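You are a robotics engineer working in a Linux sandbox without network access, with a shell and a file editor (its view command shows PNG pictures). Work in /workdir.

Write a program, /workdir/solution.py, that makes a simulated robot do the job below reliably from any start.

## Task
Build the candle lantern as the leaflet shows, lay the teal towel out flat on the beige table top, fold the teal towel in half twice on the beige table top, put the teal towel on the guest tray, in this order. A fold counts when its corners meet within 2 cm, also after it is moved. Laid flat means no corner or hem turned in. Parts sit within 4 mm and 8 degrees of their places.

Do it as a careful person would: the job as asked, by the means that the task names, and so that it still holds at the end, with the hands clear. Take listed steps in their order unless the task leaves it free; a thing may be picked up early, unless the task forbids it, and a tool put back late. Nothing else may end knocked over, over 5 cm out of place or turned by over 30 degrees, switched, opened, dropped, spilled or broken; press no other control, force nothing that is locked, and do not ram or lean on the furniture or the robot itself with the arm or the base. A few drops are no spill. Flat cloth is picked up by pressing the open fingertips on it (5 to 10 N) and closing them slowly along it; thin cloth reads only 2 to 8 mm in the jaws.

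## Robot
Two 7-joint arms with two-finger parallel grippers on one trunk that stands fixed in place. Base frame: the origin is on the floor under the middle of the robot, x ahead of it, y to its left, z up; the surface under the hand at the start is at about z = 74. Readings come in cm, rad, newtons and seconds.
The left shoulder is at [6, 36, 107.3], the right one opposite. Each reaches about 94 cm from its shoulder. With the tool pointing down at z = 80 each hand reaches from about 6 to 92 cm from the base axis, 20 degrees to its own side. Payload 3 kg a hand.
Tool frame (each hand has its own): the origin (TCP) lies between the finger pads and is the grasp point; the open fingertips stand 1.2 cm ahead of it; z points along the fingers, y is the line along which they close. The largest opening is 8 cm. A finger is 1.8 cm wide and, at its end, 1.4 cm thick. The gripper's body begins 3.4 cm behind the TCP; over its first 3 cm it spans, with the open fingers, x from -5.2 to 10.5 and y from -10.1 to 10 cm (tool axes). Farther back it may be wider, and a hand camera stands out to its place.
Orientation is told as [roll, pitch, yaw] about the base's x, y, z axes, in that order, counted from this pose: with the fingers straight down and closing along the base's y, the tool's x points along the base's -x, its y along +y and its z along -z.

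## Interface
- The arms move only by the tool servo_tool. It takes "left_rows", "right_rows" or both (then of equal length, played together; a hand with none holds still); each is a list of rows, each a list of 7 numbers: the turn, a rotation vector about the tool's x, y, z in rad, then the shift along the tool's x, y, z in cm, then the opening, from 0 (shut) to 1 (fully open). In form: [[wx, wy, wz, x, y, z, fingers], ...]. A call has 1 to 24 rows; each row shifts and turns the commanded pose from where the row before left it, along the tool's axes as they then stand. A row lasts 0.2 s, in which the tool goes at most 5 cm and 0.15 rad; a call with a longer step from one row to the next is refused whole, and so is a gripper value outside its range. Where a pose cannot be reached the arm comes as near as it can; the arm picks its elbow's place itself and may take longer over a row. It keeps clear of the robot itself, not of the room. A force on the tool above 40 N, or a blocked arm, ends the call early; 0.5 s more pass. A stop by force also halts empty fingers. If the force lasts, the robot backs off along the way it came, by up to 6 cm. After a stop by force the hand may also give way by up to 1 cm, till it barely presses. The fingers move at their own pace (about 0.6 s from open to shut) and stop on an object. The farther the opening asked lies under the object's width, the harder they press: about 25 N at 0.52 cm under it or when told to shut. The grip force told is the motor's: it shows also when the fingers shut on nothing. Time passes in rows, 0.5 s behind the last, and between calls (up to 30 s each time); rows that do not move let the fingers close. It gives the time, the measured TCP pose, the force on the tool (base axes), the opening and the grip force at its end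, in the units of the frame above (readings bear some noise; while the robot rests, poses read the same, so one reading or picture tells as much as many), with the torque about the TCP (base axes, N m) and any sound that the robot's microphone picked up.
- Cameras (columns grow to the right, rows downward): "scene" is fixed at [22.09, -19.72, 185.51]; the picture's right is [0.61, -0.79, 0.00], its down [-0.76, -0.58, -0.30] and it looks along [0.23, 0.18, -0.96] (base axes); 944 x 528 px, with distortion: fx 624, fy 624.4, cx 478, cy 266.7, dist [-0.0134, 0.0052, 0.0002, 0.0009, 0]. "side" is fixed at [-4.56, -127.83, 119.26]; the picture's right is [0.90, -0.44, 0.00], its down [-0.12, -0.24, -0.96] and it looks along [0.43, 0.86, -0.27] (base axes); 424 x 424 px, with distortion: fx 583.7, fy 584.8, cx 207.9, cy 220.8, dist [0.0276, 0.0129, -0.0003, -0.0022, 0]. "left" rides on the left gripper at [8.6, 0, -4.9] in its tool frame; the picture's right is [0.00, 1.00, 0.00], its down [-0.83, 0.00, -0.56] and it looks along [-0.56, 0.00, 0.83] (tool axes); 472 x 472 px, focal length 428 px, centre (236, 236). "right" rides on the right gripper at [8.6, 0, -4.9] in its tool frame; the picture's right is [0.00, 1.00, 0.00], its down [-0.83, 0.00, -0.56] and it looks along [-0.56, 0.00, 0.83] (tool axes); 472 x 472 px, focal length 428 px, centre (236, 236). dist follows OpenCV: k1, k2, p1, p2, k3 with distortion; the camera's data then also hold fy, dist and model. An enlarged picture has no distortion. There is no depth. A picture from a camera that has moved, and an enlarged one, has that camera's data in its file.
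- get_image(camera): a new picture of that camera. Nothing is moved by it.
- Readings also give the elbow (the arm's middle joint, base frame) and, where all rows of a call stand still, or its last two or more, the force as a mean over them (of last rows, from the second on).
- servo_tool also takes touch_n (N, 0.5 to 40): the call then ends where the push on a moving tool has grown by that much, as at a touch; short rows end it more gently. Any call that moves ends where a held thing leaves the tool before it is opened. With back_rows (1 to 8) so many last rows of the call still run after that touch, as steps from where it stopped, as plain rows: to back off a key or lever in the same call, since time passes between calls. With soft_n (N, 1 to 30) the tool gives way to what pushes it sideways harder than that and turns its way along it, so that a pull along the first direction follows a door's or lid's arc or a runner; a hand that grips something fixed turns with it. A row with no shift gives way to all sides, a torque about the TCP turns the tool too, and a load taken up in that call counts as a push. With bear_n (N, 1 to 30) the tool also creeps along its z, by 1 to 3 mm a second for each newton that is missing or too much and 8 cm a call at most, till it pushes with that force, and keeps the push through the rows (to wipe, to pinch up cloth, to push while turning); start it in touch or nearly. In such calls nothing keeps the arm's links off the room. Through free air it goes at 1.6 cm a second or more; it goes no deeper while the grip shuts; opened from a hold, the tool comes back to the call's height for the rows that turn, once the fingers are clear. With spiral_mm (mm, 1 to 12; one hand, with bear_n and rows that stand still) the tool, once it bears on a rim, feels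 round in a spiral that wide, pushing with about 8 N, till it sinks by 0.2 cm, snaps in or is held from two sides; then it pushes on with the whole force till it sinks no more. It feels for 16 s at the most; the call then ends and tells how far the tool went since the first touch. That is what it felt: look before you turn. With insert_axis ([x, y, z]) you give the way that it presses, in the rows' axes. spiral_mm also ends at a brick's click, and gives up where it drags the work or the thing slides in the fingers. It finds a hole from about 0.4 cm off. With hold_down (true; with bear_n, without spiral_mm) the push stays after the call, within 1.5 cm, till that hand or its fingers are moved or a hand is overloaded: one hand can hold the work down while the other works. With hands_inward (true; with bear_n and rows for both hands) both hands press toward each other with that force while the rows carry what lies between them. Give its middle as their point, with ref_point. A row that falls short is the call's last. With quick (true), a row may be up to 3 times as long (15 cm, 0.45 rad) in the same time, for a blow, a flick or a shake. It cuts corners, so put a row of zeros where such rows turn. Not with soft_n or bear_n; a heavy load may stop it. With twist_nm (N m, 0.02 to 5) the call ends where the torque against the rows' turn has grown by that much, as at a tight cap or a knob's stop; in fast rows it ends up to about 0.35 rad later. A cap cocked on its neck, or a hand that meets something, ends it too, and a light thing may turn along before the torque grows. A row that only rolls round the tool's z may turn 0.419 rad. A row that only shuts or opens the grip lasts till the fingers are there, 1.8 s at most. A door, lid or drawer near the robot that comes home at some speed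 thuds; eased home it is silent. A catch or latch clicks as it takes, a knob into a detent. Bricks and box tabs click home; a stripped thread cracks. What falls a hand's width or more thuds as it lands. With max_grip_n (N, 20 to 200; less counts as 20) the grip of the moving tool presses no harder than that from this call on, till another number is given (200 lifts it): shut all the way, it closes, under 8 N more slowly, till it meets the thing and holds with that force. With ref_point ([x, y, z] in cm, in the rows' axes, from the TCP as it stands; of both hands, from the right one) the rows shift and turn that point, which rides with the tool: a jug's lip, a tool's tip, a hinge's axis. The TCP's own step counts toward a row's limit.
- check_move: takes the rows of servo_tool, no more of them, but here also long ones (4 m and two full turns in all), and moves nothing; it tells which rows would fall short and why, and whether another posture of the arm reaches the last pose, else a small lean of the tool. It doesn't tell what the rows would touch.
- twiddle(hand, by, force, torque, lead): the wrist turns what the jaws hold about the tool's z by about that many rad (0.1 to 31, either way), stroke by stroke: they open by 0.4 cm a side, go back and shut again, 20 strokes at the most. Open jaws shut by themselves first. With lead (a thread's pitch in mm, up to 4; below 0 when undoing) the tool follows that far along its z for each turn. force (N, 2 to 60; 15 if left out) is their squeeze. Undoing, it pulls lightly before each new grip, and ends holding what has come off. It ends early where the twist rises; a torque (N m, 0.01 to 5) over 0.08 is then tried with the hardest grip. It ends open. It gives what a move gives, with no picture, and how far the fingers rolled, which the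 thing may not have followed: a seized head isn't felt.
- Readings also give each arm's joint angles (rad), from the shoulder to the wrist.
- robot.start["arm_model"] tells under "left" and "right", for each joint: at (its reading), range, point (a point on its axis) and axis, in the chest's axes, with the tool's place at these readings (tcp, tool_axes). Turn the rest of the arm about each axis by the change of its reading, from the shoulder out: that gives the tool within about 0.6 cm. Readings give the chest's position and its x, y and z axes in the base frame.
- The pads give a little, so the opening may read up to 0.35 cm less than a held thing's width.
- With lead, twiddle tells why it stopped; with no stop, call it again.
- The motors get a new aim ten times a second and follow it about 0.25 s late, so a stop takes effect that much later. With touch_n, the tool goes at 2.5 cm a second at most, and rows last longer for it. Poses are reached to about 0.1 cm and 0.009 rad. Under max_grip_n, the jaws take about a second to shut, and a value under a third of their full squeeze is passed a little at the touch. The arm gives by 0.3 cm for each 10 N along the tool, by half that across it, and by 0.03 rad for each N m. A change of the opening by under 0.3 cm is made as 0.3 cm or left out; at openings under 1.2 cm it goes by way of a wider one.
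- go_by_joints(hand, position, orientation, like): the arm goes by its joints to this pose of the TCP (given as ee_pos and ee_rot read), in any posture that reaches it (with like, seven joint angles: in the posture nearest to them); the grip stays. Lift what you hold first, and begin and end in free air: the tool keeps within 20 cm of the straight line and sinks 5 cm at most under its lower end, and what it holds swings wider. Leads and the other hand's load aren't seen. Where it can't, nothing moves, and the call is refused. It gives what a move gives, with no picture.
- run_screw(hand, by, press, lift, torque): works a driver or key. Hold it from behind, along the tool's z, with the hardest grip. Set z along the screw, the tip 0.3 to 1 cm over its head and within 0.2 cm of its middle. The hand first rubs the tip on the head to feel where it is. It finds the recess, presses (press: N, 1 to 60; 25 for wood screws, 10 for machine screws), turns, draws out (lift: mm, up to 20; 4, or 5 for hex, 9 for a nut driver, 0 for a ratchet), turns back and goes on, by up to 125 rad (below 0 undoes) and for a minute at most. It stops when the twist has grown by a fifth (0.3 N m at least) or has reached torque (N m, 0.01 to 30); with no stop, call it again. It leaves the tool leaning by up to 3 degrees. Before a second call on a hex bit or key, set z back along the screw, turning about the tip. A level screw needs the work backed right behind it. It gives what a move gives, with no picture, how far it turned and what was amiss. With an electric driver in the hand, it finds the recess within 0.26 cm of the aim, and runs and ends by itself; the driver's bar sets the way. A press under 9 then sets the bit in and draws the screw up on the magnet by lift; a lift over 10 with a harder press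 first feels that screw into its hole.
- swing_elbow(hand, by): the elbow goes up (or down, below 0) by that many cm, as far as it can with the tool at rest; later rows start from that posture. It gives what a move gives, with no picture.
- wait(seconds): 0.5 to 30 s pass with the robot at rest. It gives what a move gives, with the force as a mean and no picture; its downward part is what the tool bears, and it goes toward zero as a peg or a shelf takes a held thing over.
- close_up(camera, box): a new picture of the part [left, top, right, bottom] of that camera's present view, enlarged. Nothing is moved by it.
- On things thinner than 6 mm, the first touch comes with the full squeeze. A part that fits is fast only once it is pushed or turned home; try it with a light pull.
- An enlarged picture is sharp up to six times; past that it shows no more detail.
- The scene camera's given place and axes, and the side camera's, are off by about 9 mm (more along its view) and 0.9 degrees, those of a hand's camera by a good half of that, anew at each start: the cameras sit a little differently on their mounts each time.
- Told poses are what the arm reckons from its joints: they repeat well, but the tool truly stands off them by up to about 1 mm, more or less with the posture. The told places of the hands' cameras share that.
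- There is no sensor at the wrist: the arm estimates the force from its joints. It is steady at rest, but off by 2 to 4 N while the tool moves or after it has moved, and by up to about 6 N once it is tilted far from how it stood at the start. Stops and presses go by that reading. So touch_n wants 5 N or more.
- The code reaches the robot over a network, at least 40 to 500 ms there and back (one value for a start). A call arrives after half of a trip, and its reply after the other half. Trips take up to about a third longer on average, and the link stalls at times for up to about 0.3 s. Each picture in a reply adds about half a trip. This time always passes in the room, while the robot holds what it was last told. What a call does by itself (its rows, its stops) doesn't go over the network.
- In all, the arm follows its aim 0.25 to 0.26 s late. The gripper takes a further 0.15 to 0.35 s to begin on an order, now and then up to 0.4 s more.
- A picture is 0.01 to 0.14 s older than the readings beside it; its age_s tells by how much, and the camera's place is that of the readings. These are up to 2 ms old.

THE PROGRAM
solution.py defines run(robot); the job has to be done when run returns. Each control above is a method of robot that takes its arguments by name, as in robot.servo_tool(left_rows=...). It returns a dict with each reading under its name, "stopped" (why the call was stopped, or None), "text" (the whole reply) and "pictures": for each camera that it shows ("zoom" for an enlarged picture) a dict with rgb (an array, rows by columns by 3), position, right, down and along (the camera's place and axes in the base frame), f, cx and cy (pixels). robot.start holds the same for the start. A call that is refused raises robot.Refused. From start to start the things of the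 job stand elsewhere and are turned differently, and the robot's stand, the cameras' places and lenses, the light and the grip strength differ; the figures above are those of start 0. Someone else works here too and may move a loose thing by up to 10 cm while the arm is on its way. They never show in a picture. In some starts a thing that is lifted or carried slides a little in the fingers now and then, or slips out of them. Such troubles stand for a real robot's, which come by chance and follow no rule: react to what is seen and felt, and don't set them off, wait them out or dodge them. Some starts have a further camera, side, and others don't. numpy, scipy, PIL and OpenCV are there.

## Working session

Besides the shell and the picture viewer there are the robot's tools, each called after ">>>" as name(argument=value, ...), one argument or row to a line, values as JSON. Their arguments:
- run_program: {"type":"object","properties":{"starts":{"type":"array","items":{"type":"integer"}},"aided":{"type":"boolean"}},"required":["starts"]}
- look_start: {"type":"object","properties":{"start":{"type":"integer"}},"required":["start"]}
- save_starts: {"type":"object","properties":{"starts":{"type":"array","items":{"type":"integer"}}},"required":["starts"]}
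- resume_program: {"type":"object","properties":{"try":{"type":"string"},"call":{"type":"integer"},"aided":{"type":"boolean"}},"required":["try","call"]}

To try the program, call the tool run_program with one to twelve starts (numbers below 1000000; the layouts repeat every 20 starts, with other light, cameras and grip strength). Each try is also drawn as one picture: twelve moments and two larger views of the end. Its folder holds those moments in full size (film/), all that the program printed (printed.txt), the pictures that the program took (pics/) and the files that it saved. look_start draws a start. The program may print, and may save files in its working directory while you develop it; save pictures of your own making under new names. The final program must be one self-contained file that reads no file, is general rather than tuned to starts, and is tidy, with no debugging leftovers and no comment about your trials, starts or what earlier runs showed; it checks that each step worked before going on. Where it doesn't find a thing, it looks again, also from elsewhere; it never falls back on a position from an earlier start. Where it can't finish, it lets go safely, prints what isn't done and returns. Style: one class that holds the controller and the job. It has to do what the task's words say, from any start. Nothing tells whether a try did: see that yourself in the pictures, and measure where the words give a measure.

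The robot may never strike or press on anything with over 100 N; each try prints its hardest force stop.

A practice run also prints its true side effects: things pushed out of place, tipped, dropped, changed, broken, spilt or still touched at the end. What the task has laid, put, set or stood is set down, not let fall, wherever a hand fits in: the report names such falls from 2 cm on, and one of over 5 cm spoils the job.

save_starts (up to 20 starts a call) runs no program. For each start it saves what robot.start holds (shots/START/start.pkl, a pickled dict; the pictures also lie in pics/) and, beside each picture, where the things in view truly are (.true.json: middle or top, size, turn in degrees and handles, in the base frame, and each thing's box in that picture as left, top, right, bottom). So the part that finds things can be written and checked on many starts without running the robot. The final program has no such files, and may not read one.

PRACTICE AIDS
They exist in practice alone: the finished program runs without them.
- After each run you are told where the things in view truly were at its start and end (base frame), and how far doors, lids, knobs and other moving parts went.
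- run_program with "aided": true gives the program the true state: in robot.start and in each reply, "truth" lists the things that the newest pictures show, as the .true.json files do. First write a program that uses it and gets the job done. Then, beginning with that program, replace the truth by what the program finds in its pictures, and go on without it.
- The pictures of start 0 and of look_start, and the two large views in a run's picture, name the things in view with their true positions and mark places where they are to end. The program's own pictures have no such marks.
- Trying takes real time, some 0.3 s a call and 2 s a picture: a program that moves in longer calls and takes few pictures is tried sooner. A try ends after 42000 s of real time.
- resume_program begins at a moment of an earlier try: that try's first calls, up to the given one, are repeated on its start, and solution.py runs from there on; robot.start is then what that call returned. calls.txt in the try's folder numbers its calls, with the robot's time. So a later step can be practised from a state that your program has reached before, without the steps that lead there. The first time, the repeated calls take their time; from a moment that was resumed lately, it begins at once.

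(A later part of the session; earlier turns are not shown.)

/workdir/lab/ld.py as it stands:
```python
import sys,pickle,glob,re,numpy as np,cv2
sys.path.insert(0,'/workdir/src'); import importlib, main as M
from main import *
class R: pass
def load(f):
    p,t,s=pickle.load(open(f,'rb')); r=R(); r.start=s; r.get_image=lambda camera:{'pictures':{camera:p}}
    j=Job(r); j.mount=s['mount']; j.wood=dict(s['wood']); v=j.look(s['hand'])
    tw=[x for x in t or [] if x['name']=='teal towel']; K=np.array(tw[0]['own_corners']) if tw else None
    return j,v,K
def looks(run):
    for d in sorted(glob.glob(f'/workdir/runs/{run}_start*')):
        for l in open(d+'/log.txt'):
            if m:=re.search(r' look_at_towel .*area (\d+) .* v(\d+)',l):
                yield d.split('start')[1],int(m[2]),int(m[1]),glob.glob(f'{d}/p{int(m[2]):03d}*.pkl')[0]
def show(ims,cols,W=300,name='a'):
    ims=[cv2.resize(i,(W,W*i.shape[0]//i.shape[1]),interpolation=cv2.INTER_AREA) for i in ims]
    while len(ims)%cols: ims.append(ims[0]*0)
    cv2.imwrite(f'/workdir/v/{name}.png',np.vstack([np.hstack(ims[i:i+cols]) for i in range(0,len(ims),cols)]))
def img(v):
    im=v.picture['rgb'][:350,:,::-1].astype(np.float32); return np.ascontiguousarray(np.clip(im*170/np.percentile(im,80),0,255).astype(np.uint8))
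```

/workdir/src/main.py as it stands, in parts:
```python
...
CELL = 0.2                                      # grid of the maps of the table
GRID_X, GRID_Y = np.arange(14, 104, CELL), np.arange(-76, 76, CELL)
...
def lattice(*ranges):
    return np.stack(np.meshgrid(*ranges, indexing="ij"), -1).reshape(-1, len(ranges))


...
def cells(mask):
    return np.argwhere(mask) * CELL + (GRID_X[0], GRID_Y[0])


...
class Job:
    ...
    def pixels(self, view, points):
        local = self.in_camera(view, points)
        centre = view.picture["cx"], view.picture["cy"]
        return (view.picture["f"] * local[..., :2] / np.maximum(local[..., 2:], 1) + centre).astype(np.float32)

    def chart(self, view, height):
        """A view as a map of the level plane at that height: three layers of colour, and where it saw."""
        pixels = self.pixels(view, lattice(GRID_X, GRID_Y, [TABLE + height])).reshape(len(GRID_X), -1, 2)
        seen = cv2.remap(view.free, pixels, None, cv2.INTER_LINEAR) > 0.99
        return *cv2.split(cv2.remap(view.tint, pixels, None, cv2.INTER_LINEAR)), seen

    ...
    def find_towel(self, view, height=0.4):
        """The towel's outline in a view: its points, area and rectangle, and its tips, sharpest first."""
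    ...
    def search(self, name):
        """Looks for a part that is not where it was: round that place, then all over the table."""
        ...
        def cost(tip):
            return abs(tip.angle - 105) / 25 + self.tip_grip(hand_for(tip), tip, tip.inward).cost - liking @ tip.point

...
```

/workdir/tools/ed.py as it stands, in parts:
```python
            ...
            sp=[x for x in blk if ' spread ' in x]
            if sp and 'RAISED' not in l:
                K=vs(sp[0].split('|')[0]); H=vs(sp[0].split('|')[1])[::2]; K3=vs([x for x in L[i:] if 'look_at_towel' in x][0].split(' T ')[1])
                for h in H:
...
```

View /workdir/v/a.png

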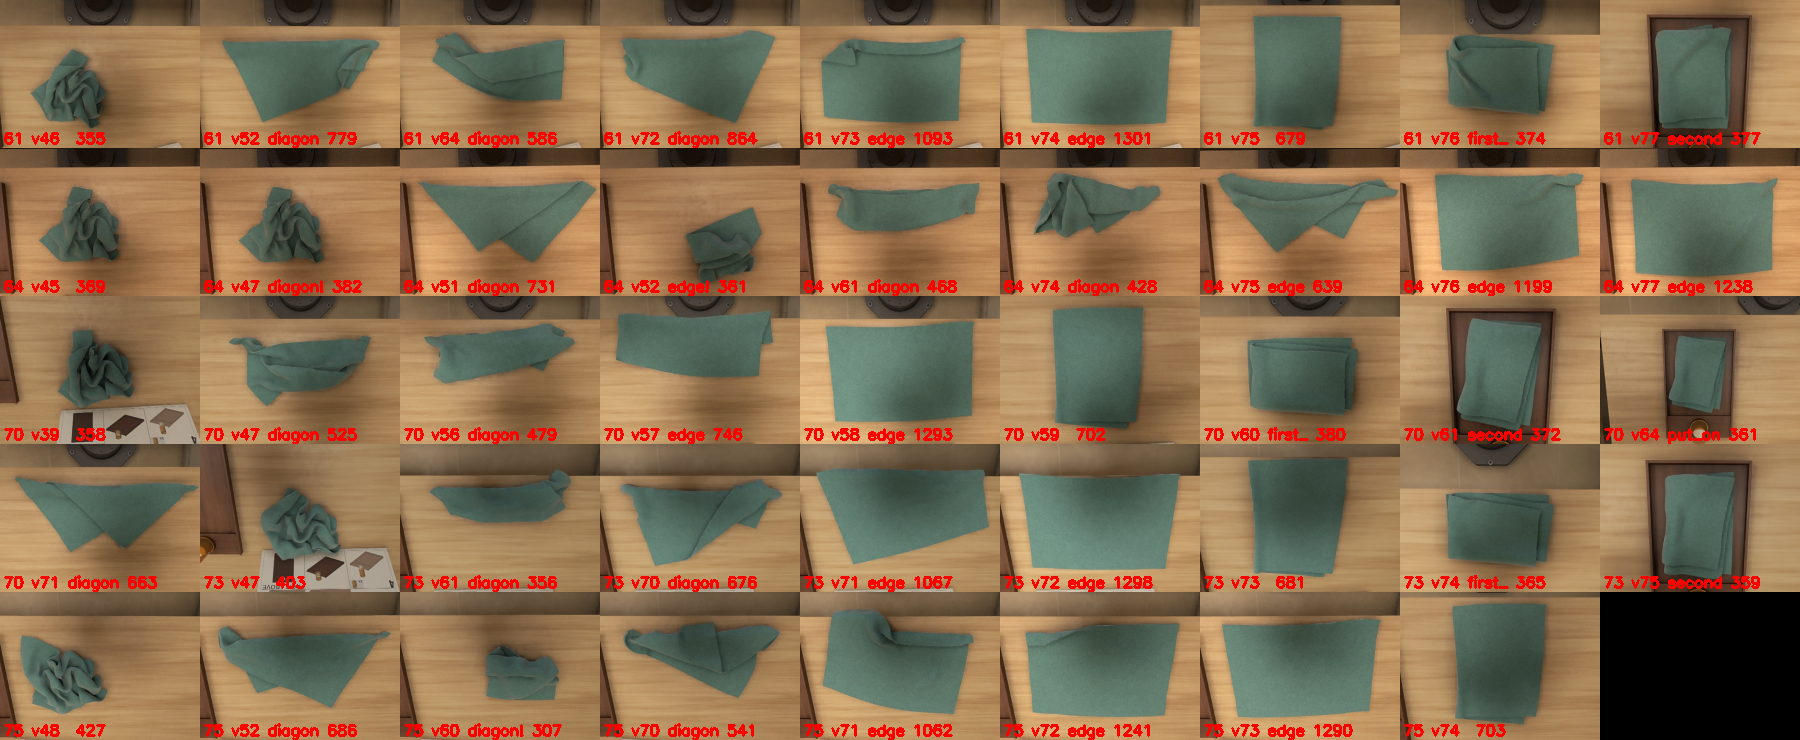

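```bash
cd /workdir && sed -i "s/K3=vs(\[x for x in L\[i:\] if 'look_at_towel' in x\]\[0\].split(' T ')\[1\])/K3=vs([x for x in L[i:] if 'look_at_towel' in x][0].split(' T ')[-1])[-4:]/; s/if sp and 'RAISED' not in l:/if sp and 'RAISED' not in l and len(vs([x for x in L[i:] if 'look_at_towel' in x][0].split(' T ')[-1]))>3:/" tools/ed.py; python3 tools/ed.py 041 | tail -n +9; cat > tools/dd.py <<'E'
import sys,re,glob,numpy as np
np.set_printoptions(precision=0,suppress=True)
def vs(s): return [np.array(v.split(),float) for v in re.findall(r'\[([-\d. ]+)\]',s)]
for d in sorted(glob.glob(f'runs/{sys.argv[1]}_start*')):
    L=open(d+'/log.txt').read().split('\n')
    for i,l in enumerate(L):
        if m:=re.search(r'(\d+)s .* look_at_towel .*area (\d+) .* v(\d+)',l): t0=int(m[1]); a0=m[2]; v0=m[3]; i0=i
        if ' spread_by_diagonal  -> ' in l and '-> ?' not in l:
            nxt=next((re.search(r'area (\d+)',x)[1] for x in L[i:] if 'look_at_towel' in x and 'area' in x),'?'); s=f"{d[-2:]} v{v0} {a0}->{nxt} {int(l.split('s')[0])-t0}s:"; miss=0; last=None
            for x in L[i0:i]:
                if ' pinch ' in x:
                    if '-> ()' in x: last=x
                    else: miss+=1
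                if m:=re.search(r' take_tip (\w+) -> (\S+)',x):
                    if last is None or m[2]=='RAISED': s+=' X'; continue
                    a,b=last.split('|'); K=vs(a)[-4:]; h=re.search(m[1][0].upper()+r'\[([-\d. ]+)\] g(\S+)',b)
                    if len(K)<4 or not h: s+=' ?'; continue
                    p=np.array(h[1].split(),float)-[0,0,74]; ds=[np.linalg.norm(k-p) for k in K]; k=int(np.argmin(ds))
                    s+=f" {m[1][0].upper()}{'m'*miss}(c{k} {ds[k]:.0f} g{h[2]})"; miss=0
                if m:=re.search(r' stretch \S+ -> (\S+)',x): s+=f' ={m[1][:4]}'
            print(s,'RAISED' if 'RAISED' in l else '')
E
python3 tools/dd.py 041
```

```text
64 v51 731->361 ['0 6 far'] turn -0.57 n1 g['0.45', '0.61'] span RAIS-> RAISED stopped in row 6 (right hand): the held thing left the tool;
64 v74 428->639 ['0 6 far'] turn -0.28 n1 g['0.68', '0.67'] span 49.8-> None 
64 v75 639->1199 ['1 6 far'] turn -0.60 n1 g['1.01', '0.47'] span 37.1 | [1.9 3.7 2.5] [-2.9  4.5  2.6] | [ 0.1 -1.7  1.3] [-3.3 -2.3  1.4]
64 v76 1199->1238 ['0 6 near'] turn 0.01 n1 g['0.67', '0.7'] span 40.3 | [-1.1  1.9  4.0] [-3.2  1.4  2.3] | [-1.0 -1.8  0.3] [-3.5 -1.6  0.3]
65 v46 734->1292 ['1 2.4 far'] turn 0.52 n1 g['0.45', '0.49'] span 40.4 | [0.1 1.6 1.3] [-3.7  1.8  1.0] | [ 1.2 -2.6  1.4] [-3.7 -2.7  0.7]
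65 v56 720->436 ['1 2.4 far'] turn 0.46 n1 g['1.26', '0.38'] span RAIS-> RAISED stopped in row 4 (right hand): the held thing left the tool;
65 v64 730->1224 ['0 2.4 far'] turn -0.47 n1 g['0.7', '0.53'] span 41.2 | [0.3 0.5 4.9] [-4.8  1.0  0.3] | [ 0.3 -2.2  1.2] [-4.5 -2.5  1.4]
65 v65 1224->1268 ['0 6 near'] turn -0.01 n1 g['0.63', '0.63'] span 41.8 | [-1.8  1.2  0.3] [-4.5  1.0  0.3] | [-1.3 -1.9  0.9] [-3.7 -1.7  0.6]
67 v46 699->1267 ['0 6 far'] turn 0.53 n1 g['0.61', '0.61'] span 41.1 | [2.0 0.4 0.8] [-4.3  1.4  0.3] | [-0.2 -3.1  2.2] [-4.6 -2.0  0.3]
67 v61 541->637 ['0 2.4 far'] turn -0.18 n1 g['0.83', '0.79'] span 41.5 | [ 1.1 -0.2  0.2] [-7.1  3.0  0.2] | [-1.1  1.3  0.3] [-3.0  2.2  0.3]
67 v62 637->1127 ['1 2.4 far'] turn 0.57 n1 g['0.45', '0.61'] span 39.8 | [0.1 2.1 1.3] [-3.9  2.1  0.7] | [ 1.8 -2.2  0.8] [-3.3 -3.4  1.8]
67 v63 1127->1256 ['0 6 far'] turn 0.23 n1 g['0.67', '0.43'] span 40.2 | [0.2 2.4 1.9] [-2.6  3.1  0.6] | [ 1.1 -2.2  1.2] [-4.3 -2.1  0.5]
67 v64 1256->1277 ['1 6 near'] turn 0.04 n1 g['0.4', '0.31'] span 41.0 | [0.0 1.8 2.3] [-3.3  2.0  0.9] | [ 0.0 -1.8  3.4] [-2.8 -1.8  0.3]
68 v51 848->1294 ['0 2.4 far'] turn -0.36 n1 g['0.32', '0.64'] span 40.8 | [-0.1 -1.0  4.5] [-4.8  2.4  0.3] | [ 0.2 -2.2  1.3] [-5.2 -1.8  0.9]
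68 v64 783->1298 ['0 6 far'] turn 0.46 n1 g['0.46', '0.62'] span 40.1 | [0.5 2.9 2.6] [-4.4  2.7  1.1] | [ 1.9 -0.9  0.8] [-6.0 -2.0  0.3]
70 v56 479->746 ['1 2.4 far'] turn -0.31 n1 g['0.64', '0.66'] span 39.4 | [3.5 0.5 0.6] [1.6 2.9 0.3] | [ 8.1 -1.3  0.3] [ 8.2 -1.7  0.3]
70 v57 746->1293 ['0 2.4 far'] turn 0.11 n1 g['0.45', '0.6'] span 40.3 | [0.1 2.4 1.6] [-5.4  2.3  0.7] | [ 1.2 -2.0  1.2] [-4.3 -2.2  0.3]
73 v70 676->1067 ['1 2.4 far'] turn -0.55 n1 g['0.57', '0.51'] span 43.7 | [ 5.3 -3.0  0.3] [ 5.5 -3.1  0.3] | [ 1.0 -2.5  2.4] [-3.8 -1.4  0.4]
73 v71 1067->1298 ['1 2.4 far'] turn -0.30 n1 g['0.43', '0.43'] span 41.2 | [0.2 2.1 1.4] [-3.7  2.1  0.7] | [ 0.1 -2.1  1.2] [-3.7 -2.0  0.9]
74 v51 753->1269 ['0 6 far'] turn 0.47 n1 g['0.52', '0.44'] span 40.6 | [1.9 0.5 1.0] [-4.9  1.3  0.3] | [ 1.1 -3.1  4.0] [-8.2 -1.7  0.2]
74 v52 1269->1289 ['1 2.4 near'] turn 0.08 n1 g['0.64', '0.32'] span 40.4 | [-0.1  0.9  1.4] [-4.0  1.5  0.3] | [ 0.5 -2.5  3.2] [-3.3 -2.5  0.6]
74 v74 488->730 ['1 2.4 far'] turn 0.06 n1 g['0.24', '0.32'] span 41.3 | [-6.7  3.7  2.8] [-7.6  3.0 -0.3] | [ 4.4 -4.8  1.6] [ 2.9 -6.6  1.9]
74 v75 730->1157 ['1 6 far'] turn -0.58 n1 g['0.4', '0.44'] span 39.6 | [-0.1  3.1  0.3] [-1.5  3.2  0.3] | [ 0.1 -2.3  1.6] [-3.8 -2.4  0.7]
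75 v70 541->1062 ['0 6 far'] turn 0.51 n1 g['0.45', '0.83'] span 35.7 | [0.2 2.5 1.1] [0.9 2.8 2.4] | [-2.2 -1.2  2.9] [-6.3  1.0 -5.9]
75 v71 1062->1241 ['0 2.4 far'] turn 0.24 n1 g['0.51', '0.45'] span 39.8 | [1.2 2.2 1.0] [-4.3  2.3  0.5] | [ 0.1 -2.4  1.2] [ 1.3 -1.9  1.4]
75 v72 1241->1290 ['0 2.4 far'] turn 0.02 n1 g['0.45', '0.58'] span 40.4 | [0.1 2.4 1.1] [-5.0  2.4  1.2] | [ 0.1 -2.1  1.3] [-4.1 -2.1  0.8]
78 v44 735->1280 ['1 6 far'] turn -0.34 n1 g['0.46', '0.46'] span 39.8 | [0.1 1.7 1.1] [-3.7  2.8  0.9] | [ 0.2 -2.4  1.5] [-3.8 -1.9  0.8]
78 v59 758->999 ['0 6 far'] turn 0.47 n1 g['0.3', '0.49'] span 39.7 | [0.2 2.3 1.2] [1.4 1.7 2.8] | [ 1.7 -1.1  1.1] [ 2.7 -2.5  2.0]
78 v64 673->1130 ['0 6 far'] turn -0.47 n1 g['0.46', '0.38'] span 40.3 | [2.4 2.7 1.2] [0.4 2.2 3.3] | [ 0.1 -2.3  1.4] [ 1.0 -2.4  2.3]
78 v65 1130->1295 ['1 2.4 far'] turn -0.04 n1 g['0.46', '0.84'] span 41.1 | [0.1 2.2 1.1] [-3.5  2.1  1.3] | [ 0.7 -1.7  2.3] [-3.9 -1.7  0.6]
60 v39 355->540 125s: R(c1 7 g1.05) L(c3 3 g0.49) =40.0 R(c1 3 g0.61) =51.8 
60 v53 343->717 111s: R(c1 16 g0.34) L(c3 4 g0.63) =41.0 R(c1 3 g0.43) =52.1 
61 v46 355->779 106s: R(c3 2 g0.83) L(c1 7 g0.83) =44.1 R(c3 3 g0.45) =45.6 
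61 v52 779->586 245s: Rm(c2 4 g0.61) L(c0 6 g0.62) =44.7 Rm(c3 2 g0.99) =35.3 L(c1 4 g0.74) =34.5 R(c3 5 g0.94) =36.2 
61 v64 586->864 159s: L(c1 3 g0.64) R(c3 3 g1.18) =43.0 L(c1 3 g0.43) =43.6 R(c3 3 g0.62) =44.2 
62 v57 374->746 64s: R(c2 3 g0.72) L(c0 3 g0.47) =49.9 
62 v66 357->800 197s: L(c2 2 g0.28) R(c2 3 g0.62) =37.8 L(c0 7 g0.75) =42.8 R(c3 2 g0.8) =39.2 L(c1 6 g0.8) =39.8 
62 v76 800->673 117s: R(c2 3 g0.55) L(c0 3 g0.88) =43.9 R(c2 4 g0.6) =46.2 
64 v45 369->382 19s: X RAISED
64 v47 382->731 70s: L(c1 3 g0.59) R(c3 3 g0.47) =52.0 
64 v52 361->468 158s: Lm(c2 4 g0.63) R(c1 2 g0.85) =40.3 L(c2 4 g0.79) =41.6 R(c1 1 g0.79) =41.5 
64 v61 468->428 219s: L(c3 5 g0.9) R(c0 7 g0.95) =36.6 L(c2 4 g0.67) =39.9 Rm(c3 5 g0.86) =27.3 L(c2 2 g0.7) =27.0 
65 v42 434->734 62s: R(c2 4 g0.59) L(c0 3 g0.59) =49.7 
65 v49 285->720 123s: L(c3 5 g0.66) R(c2 2 g0.66) =33.8 L(c1 2 g0.59) =53.7 
65 v57 436->730 113s: R(c1 8 g0.84) L(c2 4 g0.7) =26.7 R(c0 3 g0.66) =47.3 
67 v41 406->699 80s: Rm(c2 4 g0.52) L(c0 4 g0.77) =50.4 
67 v50 380->541 196s: R(c3 5 g0.61) L(c0 3 g0.49) =36.1 R(c2 3 g0.83) =44.6 L(c0 4 g0.7) =36.6 R(c3 6 g0.95) =35.2 
68 v43 366->848 156s: R(c3 2 g0.69) L(c1 6 g0.51) =34.5 R(c2 4 g0.44) =41.2 L(c1 7 g0.44) =42.4 
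68 v57 353->783 137s: R(c3 17 g0.78) L(c1 3 g0.6) =40.3 R(c3 6 g0.69) =48.0 
70 v39 358->525 163s: R(c2 5 g0.6) L(c0 9 g0.74) =39.5 R(c2 3 g0.62) =44.1 L(c1 2 g0.71) =40.0 
70 v47 525->479 163s: Rm(c3 3 g0.56) L(c1 4 g0.76) =46.4 R(c2 4 g0.84) =38.6 L(c1 5 g0.76) =40.9 
70 v64 361->663 125s: R(c2 17 g0.6) L(c3 3 g0.46) =35.2 R(c2 3 g0.48) =52.7 
73 v47 403->356 275s: R(c3 3 g0.81) Lm(c0 3 g0.43) =27.4 R(c3 6 g0.62) =43.4 L(c0 2 g1.08) =31.2 R(c2 3 g0.62) =37.2 
73 v61 356->676 182s: L(c0 4 g0.76) R(c2 4 g0.46) =35.2 L(c0 5 g0.78) =41.7 R(c3 3 g0.68) =44.1 
74 v46 386->753 83s: Rm(c2 4 g0.48) L(c0 3 g0.44) =51.0 
74 v55 429->711 128s: R(c3 7 g0.64) L(c1 3 g0.4) =32.9 R(c3 2 g0.92) =49.6 
74 v62 711->488 198s: Lm(c0 4 g0.44) R(c2 6 g0.64) =44.8 L(c0 4 g1.2) =33.2 R(c2 3 g0.64) =40.7 
75 v48 427->686 65s: R(c2 5 g0.42) L(c0 3 g0.45) =47.9 
75 v52 686->307 135s: L(c1 3 g0.45) R(c3 4 g0.51) =42.7 L(c0 8 g0.86) =36.0 R(c3 5 g0.45) =RAIS RAISED
75 v60 307->541 199s: Rm(c1 12 g0.48) L(c0 5 g0.48) =27.5 R(c3 4 g0.8) =36.1 L(c1 4 g0.8) =40.6 
78 v38 365->735 102s: R(c3 2 g0.8) L(c1 7 g0.8) =44.6 R(c3 2 g0.68) =45.2 
78 v51 353->758 158s: R(c2 16 g0.49) L(c1 5 g0.61) =34.9 R(c3 3 g0.8) =44.0 L(c1 3 g0.61) =49.3 
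78 v60 999->673 79s: L(c1 3 g0.49) R(c3 4 g0.53) =49.1 
```

```bash
cd /workdir/lab && cat > t2.py <<'E'
from ld import *
rows=[]; ims=[]
fs=[f for r in('016','040','041') for f in sorted(glob.glob(f'/workdir/runs/{r}_start*/p*look_at_towel*.pkl'))]
for f in fs:
    try: j,v,K=load(f)
    except Exception as e: continue
    if K is None: continue
    t=j.find_towel(v)
    if not t or not t.whole or t.area>1000 or t.area>0.85*t.box.length*t.box.width: continue
    red,blue,light,seen=j.chart(v,0.4); mask=np.zeros(seen.shape,bool); ij=np.round((t.points-(GRID_X[0],GRID_Y[0]))/CELL).astype(int); mask[ij[:,0],ij[:,1]]=1
    inner=ndimage.binary_erosion(mask,iterations=4); g=ndimage.gaussian_gradient_magnitude(light,1.0)/CELL
    P=cells(inner); G=g[inner]; Lt=light[inner]; med=np.median(Lt)
    for tip in t.tips:
        r=np.linalg.norm(t.points-tip.point,axis=1); ri=np.linalg.norm(P-tip.point,axis=1); dk=np.linalg.norm(K[:,:2]-tip.point,axis=1); k=dk.argmin()
        a=lambda R:360*np.sum(r<R)*CELL**2/(np.pi*R*R)
        s=lambda R:(G[ri<R].mean() if (ri<R).sum()>3 else .3)
        rows.append((f,tip.point,[dk[k],K[k,2]-74,k,t.area,tip.angle,a(1.2),a(4),a(6),s(3.5),s(5),s(7),Lt[ri<5].mean()-med if (ri<5).any() else 0,np.median(G)]))
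pickle.dump(rows,open('tips.pkl','wb')); print(len(rows),len({r[0] for r in rows}))
E
python3 t2.py; cat > t3.py <<'E'
import pickle,numpy as np
np.set_printoptions(precision=2,suppress=True,linewidth=160)
R=pickle.load(open('tips.pkl','rb')); X=np.array([r[2] for r in R]); F=np.array([r[0] for r in R])
good=(X[:,0]<1.2)&(X[:,1]<1.2); heap=X[:,3]<450
for nm,m in(('heap',heap),('spread',~heap)):
    print(nm,m.sum(),(good&m).sum())
    for q in(10,50,90): print(' good',np.percentile(X[good&m,4:],q,0),' bad',np.percentile(X[~good&m,4:],q,0))
def ev(name,cost):
    o=[]
    for m in(heap,~heap):
        fs=[f for f in set(F[m]) if good[F==f].any()]; pk=[np.flatnonzero(F==f)[cost[F==f].argmin()] for f in fs]; o.append(f'{good[pk].sum()}/{len(fs)} of {len(set(F[m]))} c2:{(X[pk,2]==2).sum()}')
    print(name,o)
ev('angle',abs(X[:,4]-105)/25)
for k in(8,9,10):
  for w in(.5,1,2,4): ev(f'angle+{w}log s{k}',abs(X[:,4]-105)/25+w*np.log(X[:,k]+.01))
for w in (1,2): ev('a4',abs(X[:,4]-105)/25+abs(X[:,6]-98)/25+w*np.log(X[:,9]+.01))
E
python3 t3.py
```

```text
1499 213
heap 895 193
 good [101.13 111.41  94.25  93.25   0.03   0.04   0.05  -0.33   0.05]  bad [112.45 127.32 104.85  95.87   0.05   0.06   0.08  -0.27   0.06]
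 good [109.43 120.96 105.42 102.37   0.08   0.11   0.15   0.1    0.16]  bad [131.32 146.42 128.63 129.81   0.18   0.19   0.22  -0.03   0.16]
 good [124.38 133.69 127.08 122.99   0.28   0.32   0.3    0.26   0.2 ]  bad [149.43 162.02 154.96 167.16   0.38   0.33   0.33   0.16   0.2 ]
spread 604 270
 good [ 96.6  111.41  81.04  71.34   0.03   0.03   0.03  -0.16   0.03]  bad [ 87.55 108.23  68.35  60.33   0.03   0.03   0.03  -0.1    0.03]
 good [109.43 124.14 102.85  98.93   0.04   0.04   0.04   0.03   0.04]  bad [126.42 140.06 113.3  105.93   0.05   0.06   0.06   0.04   0.04]
 good [119.32 136.87 110.9  109.09   0.08   0.08   0.08   0.22   0.05]  bad [150.19 162.34 148.4  146.73   0.13   0.12   0.11   0.19   0.05]
angle ['66/89 of 100 c2:43', '81/109 of 113 c2:32']
angle+0.5log s8 ['66/89 of 100 c2:48', '84/109 of 113 c2:30']
angle+1log s8 ['63/89 of 100 c2:42', '85/109 of 113 c2:32']
angle+2log s8 ['57/89 of 100 c2:43', '89/109 of 113 c2:32']
angle+4log s8 ['54/89 of 100 c2:42', '88/109 of 113 c2:29']
angle+0.5log s9 ['73/89 of 100 c2:55', '90/109 of 113 c2:32']
angle+1log s9 ['68/89 of 100 c2:50', '92/109 of 113 c2:31']
angle+2log s9 ['65/89 of 100 c2:49', '93/109 of 113 c2:25']
angle+4log s9 ['63/89 of 100 c2:51', '92/109 of 113 c2:23']
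angle+0.5log s10 ['70/89 of 100 c2:56', '88/109 of 113 c2:34']
angle+1log s10 ['68/89 of 100 c2:58', '88/109 of 113 c2:35']
angle+2log s10 ['68/89 of 100 c2:60', '87/109 of 113 c2:31']
angle+4log s10 ['60/89 of 100 c2:53', '88/109 of 113 c2:31']
a4 ['69/89 of 100 c2:49', '94/109 of 113 c2:24']
a4 ['65/89 of 100 c2:48', '96/109 of 113 c2:23']
```

```bash
cd /workdir/lab && cat > t4.py <<'E'
from ld import *
ims=[]; seenl=set(); rows=[]
for run in('041','040','016'):
  for d in sorted(glob.glob(f'/workdir/runs/{run}_start*')):
    lay=int(d.split('start')[1])%20; f=sorted(glob.glob(d+'/p*look_at_towel*.pkl'))
    if not f: continue
    for ff in f[:2]:
        try: j,v,K=load(ff)
        except Exception: t=None; break
        t=j.find_towel(v)
        if t and t.whole: break
    if not t or K is None or t.area>460: continue
    red,blue,light,seen=j.chart(v,0.4); g=ndimage.gaussian_gradient_magnitude(light,1.0)/CELL
    ij=np.round((t.points-(GRID_X[0],GRID_Y[0]))/CELL).astype(int); mask=np.zeros(seen.shape,bool); mask[ij[:,0],ij[:,1]]=1
    inner=ndimage.binary_erosion(mask,iterations=4); P=cells(inner); G=g[inner]; c=t.points.mean(0)
    for tip in t.tips:
        dk=np.linalg.norm(K[:,:2]-tip.point,axis=1); k=dk.argmin() if dk.min()<1.5 else -1; ri=np.linalg.norm(P-tip.point-3.2*tip.inward,axis=1)
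        rows.append((d,k,tip.angle,np.linalg.norm(tip.point-c),G[ri<2.5].mean() if (ri<2.5).any() else .3,*(tip.point-c)))
    if lay in seenl: continue
    seenl.add(lay); h=19
    px=j.pixels(v,lattice(c[0]+np.linspace(h,-h,300),c[1]+np.linspace(h,-h,300),[74.5])).reshape(300,300,2)
    im=cv2.remap(v.picture['rgb'][...,::-1].copy(),px,None,cv2.INTER_CUBIC).astype(np.float32); im=np.clip((im-10)*200/(np.percentile(im,80)-10),0,255).astype(np.uint8)
    for n,k in enumerate(K):
        q=np.unravel_index(np.argmin(((px-j.pixels(v,k))**2).sum(-1)),(300,300)); cv2.putText(im,str(n),(int(q[1])-4,int(q[0])+4),0,.45,(0,0,255),2)
    cv2.putText(im,f"{lay}",(5,20),0,.6,(0,0,0),2); ims.append(im)
show(ims,6,300); pickle.dump(rows,open('heap.pkl','wb'))
D=np.array([r[0] for r in rows]); X=np.array([r[1:] for r in rows])
def ev(n,c): pk=[X[D==d][c[D==d].argmin(),0] for d in set(D)]; print(n,[pk.count(k) for k in(-1,0,1,2,3)])
A=abs(X[:,1]-105)/25; ev('angle',A)
for w in(.1,.2,.4): 
    for u in(0,.5,1): ev(f'prot{w} sm{u}',A-w*X[:,2]+u*np.log(X[:,3]+.01))
for w in(.05,.1): ev(f'far{w}',A-w*X[:,4]+.5*np.log(X[:,3]+.01))
E
python3 t4.py
```

```text
angle [6, 0, 3, 18, 8]
prot0.1 sm0 [5, 0, 6, 16, 8]
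prot0.1 sm0.5 [4, 0, 0, 22, 9]
prot0.1 sm1 [4, 0, 0, 23, 8]
prot0.2 sm0 [6, 0, 9, 15, 5]
prot0.2 sm0.5 [5, 0, 0, 22, 8]
prot0.2 sm1 [4, 0, 0, 23, 8]
prot0.4 sm0 [10, 0, 12, 9, 4]
prot0.4 sm0.5 [9, 0, 0, 20, 6]
prot0.4 sm1 [8, 0, 0, 21, 6]
far0.05 [7, 0, 0, 28, 0]
far0.1 [9, 0, 6, 20, 0]
```

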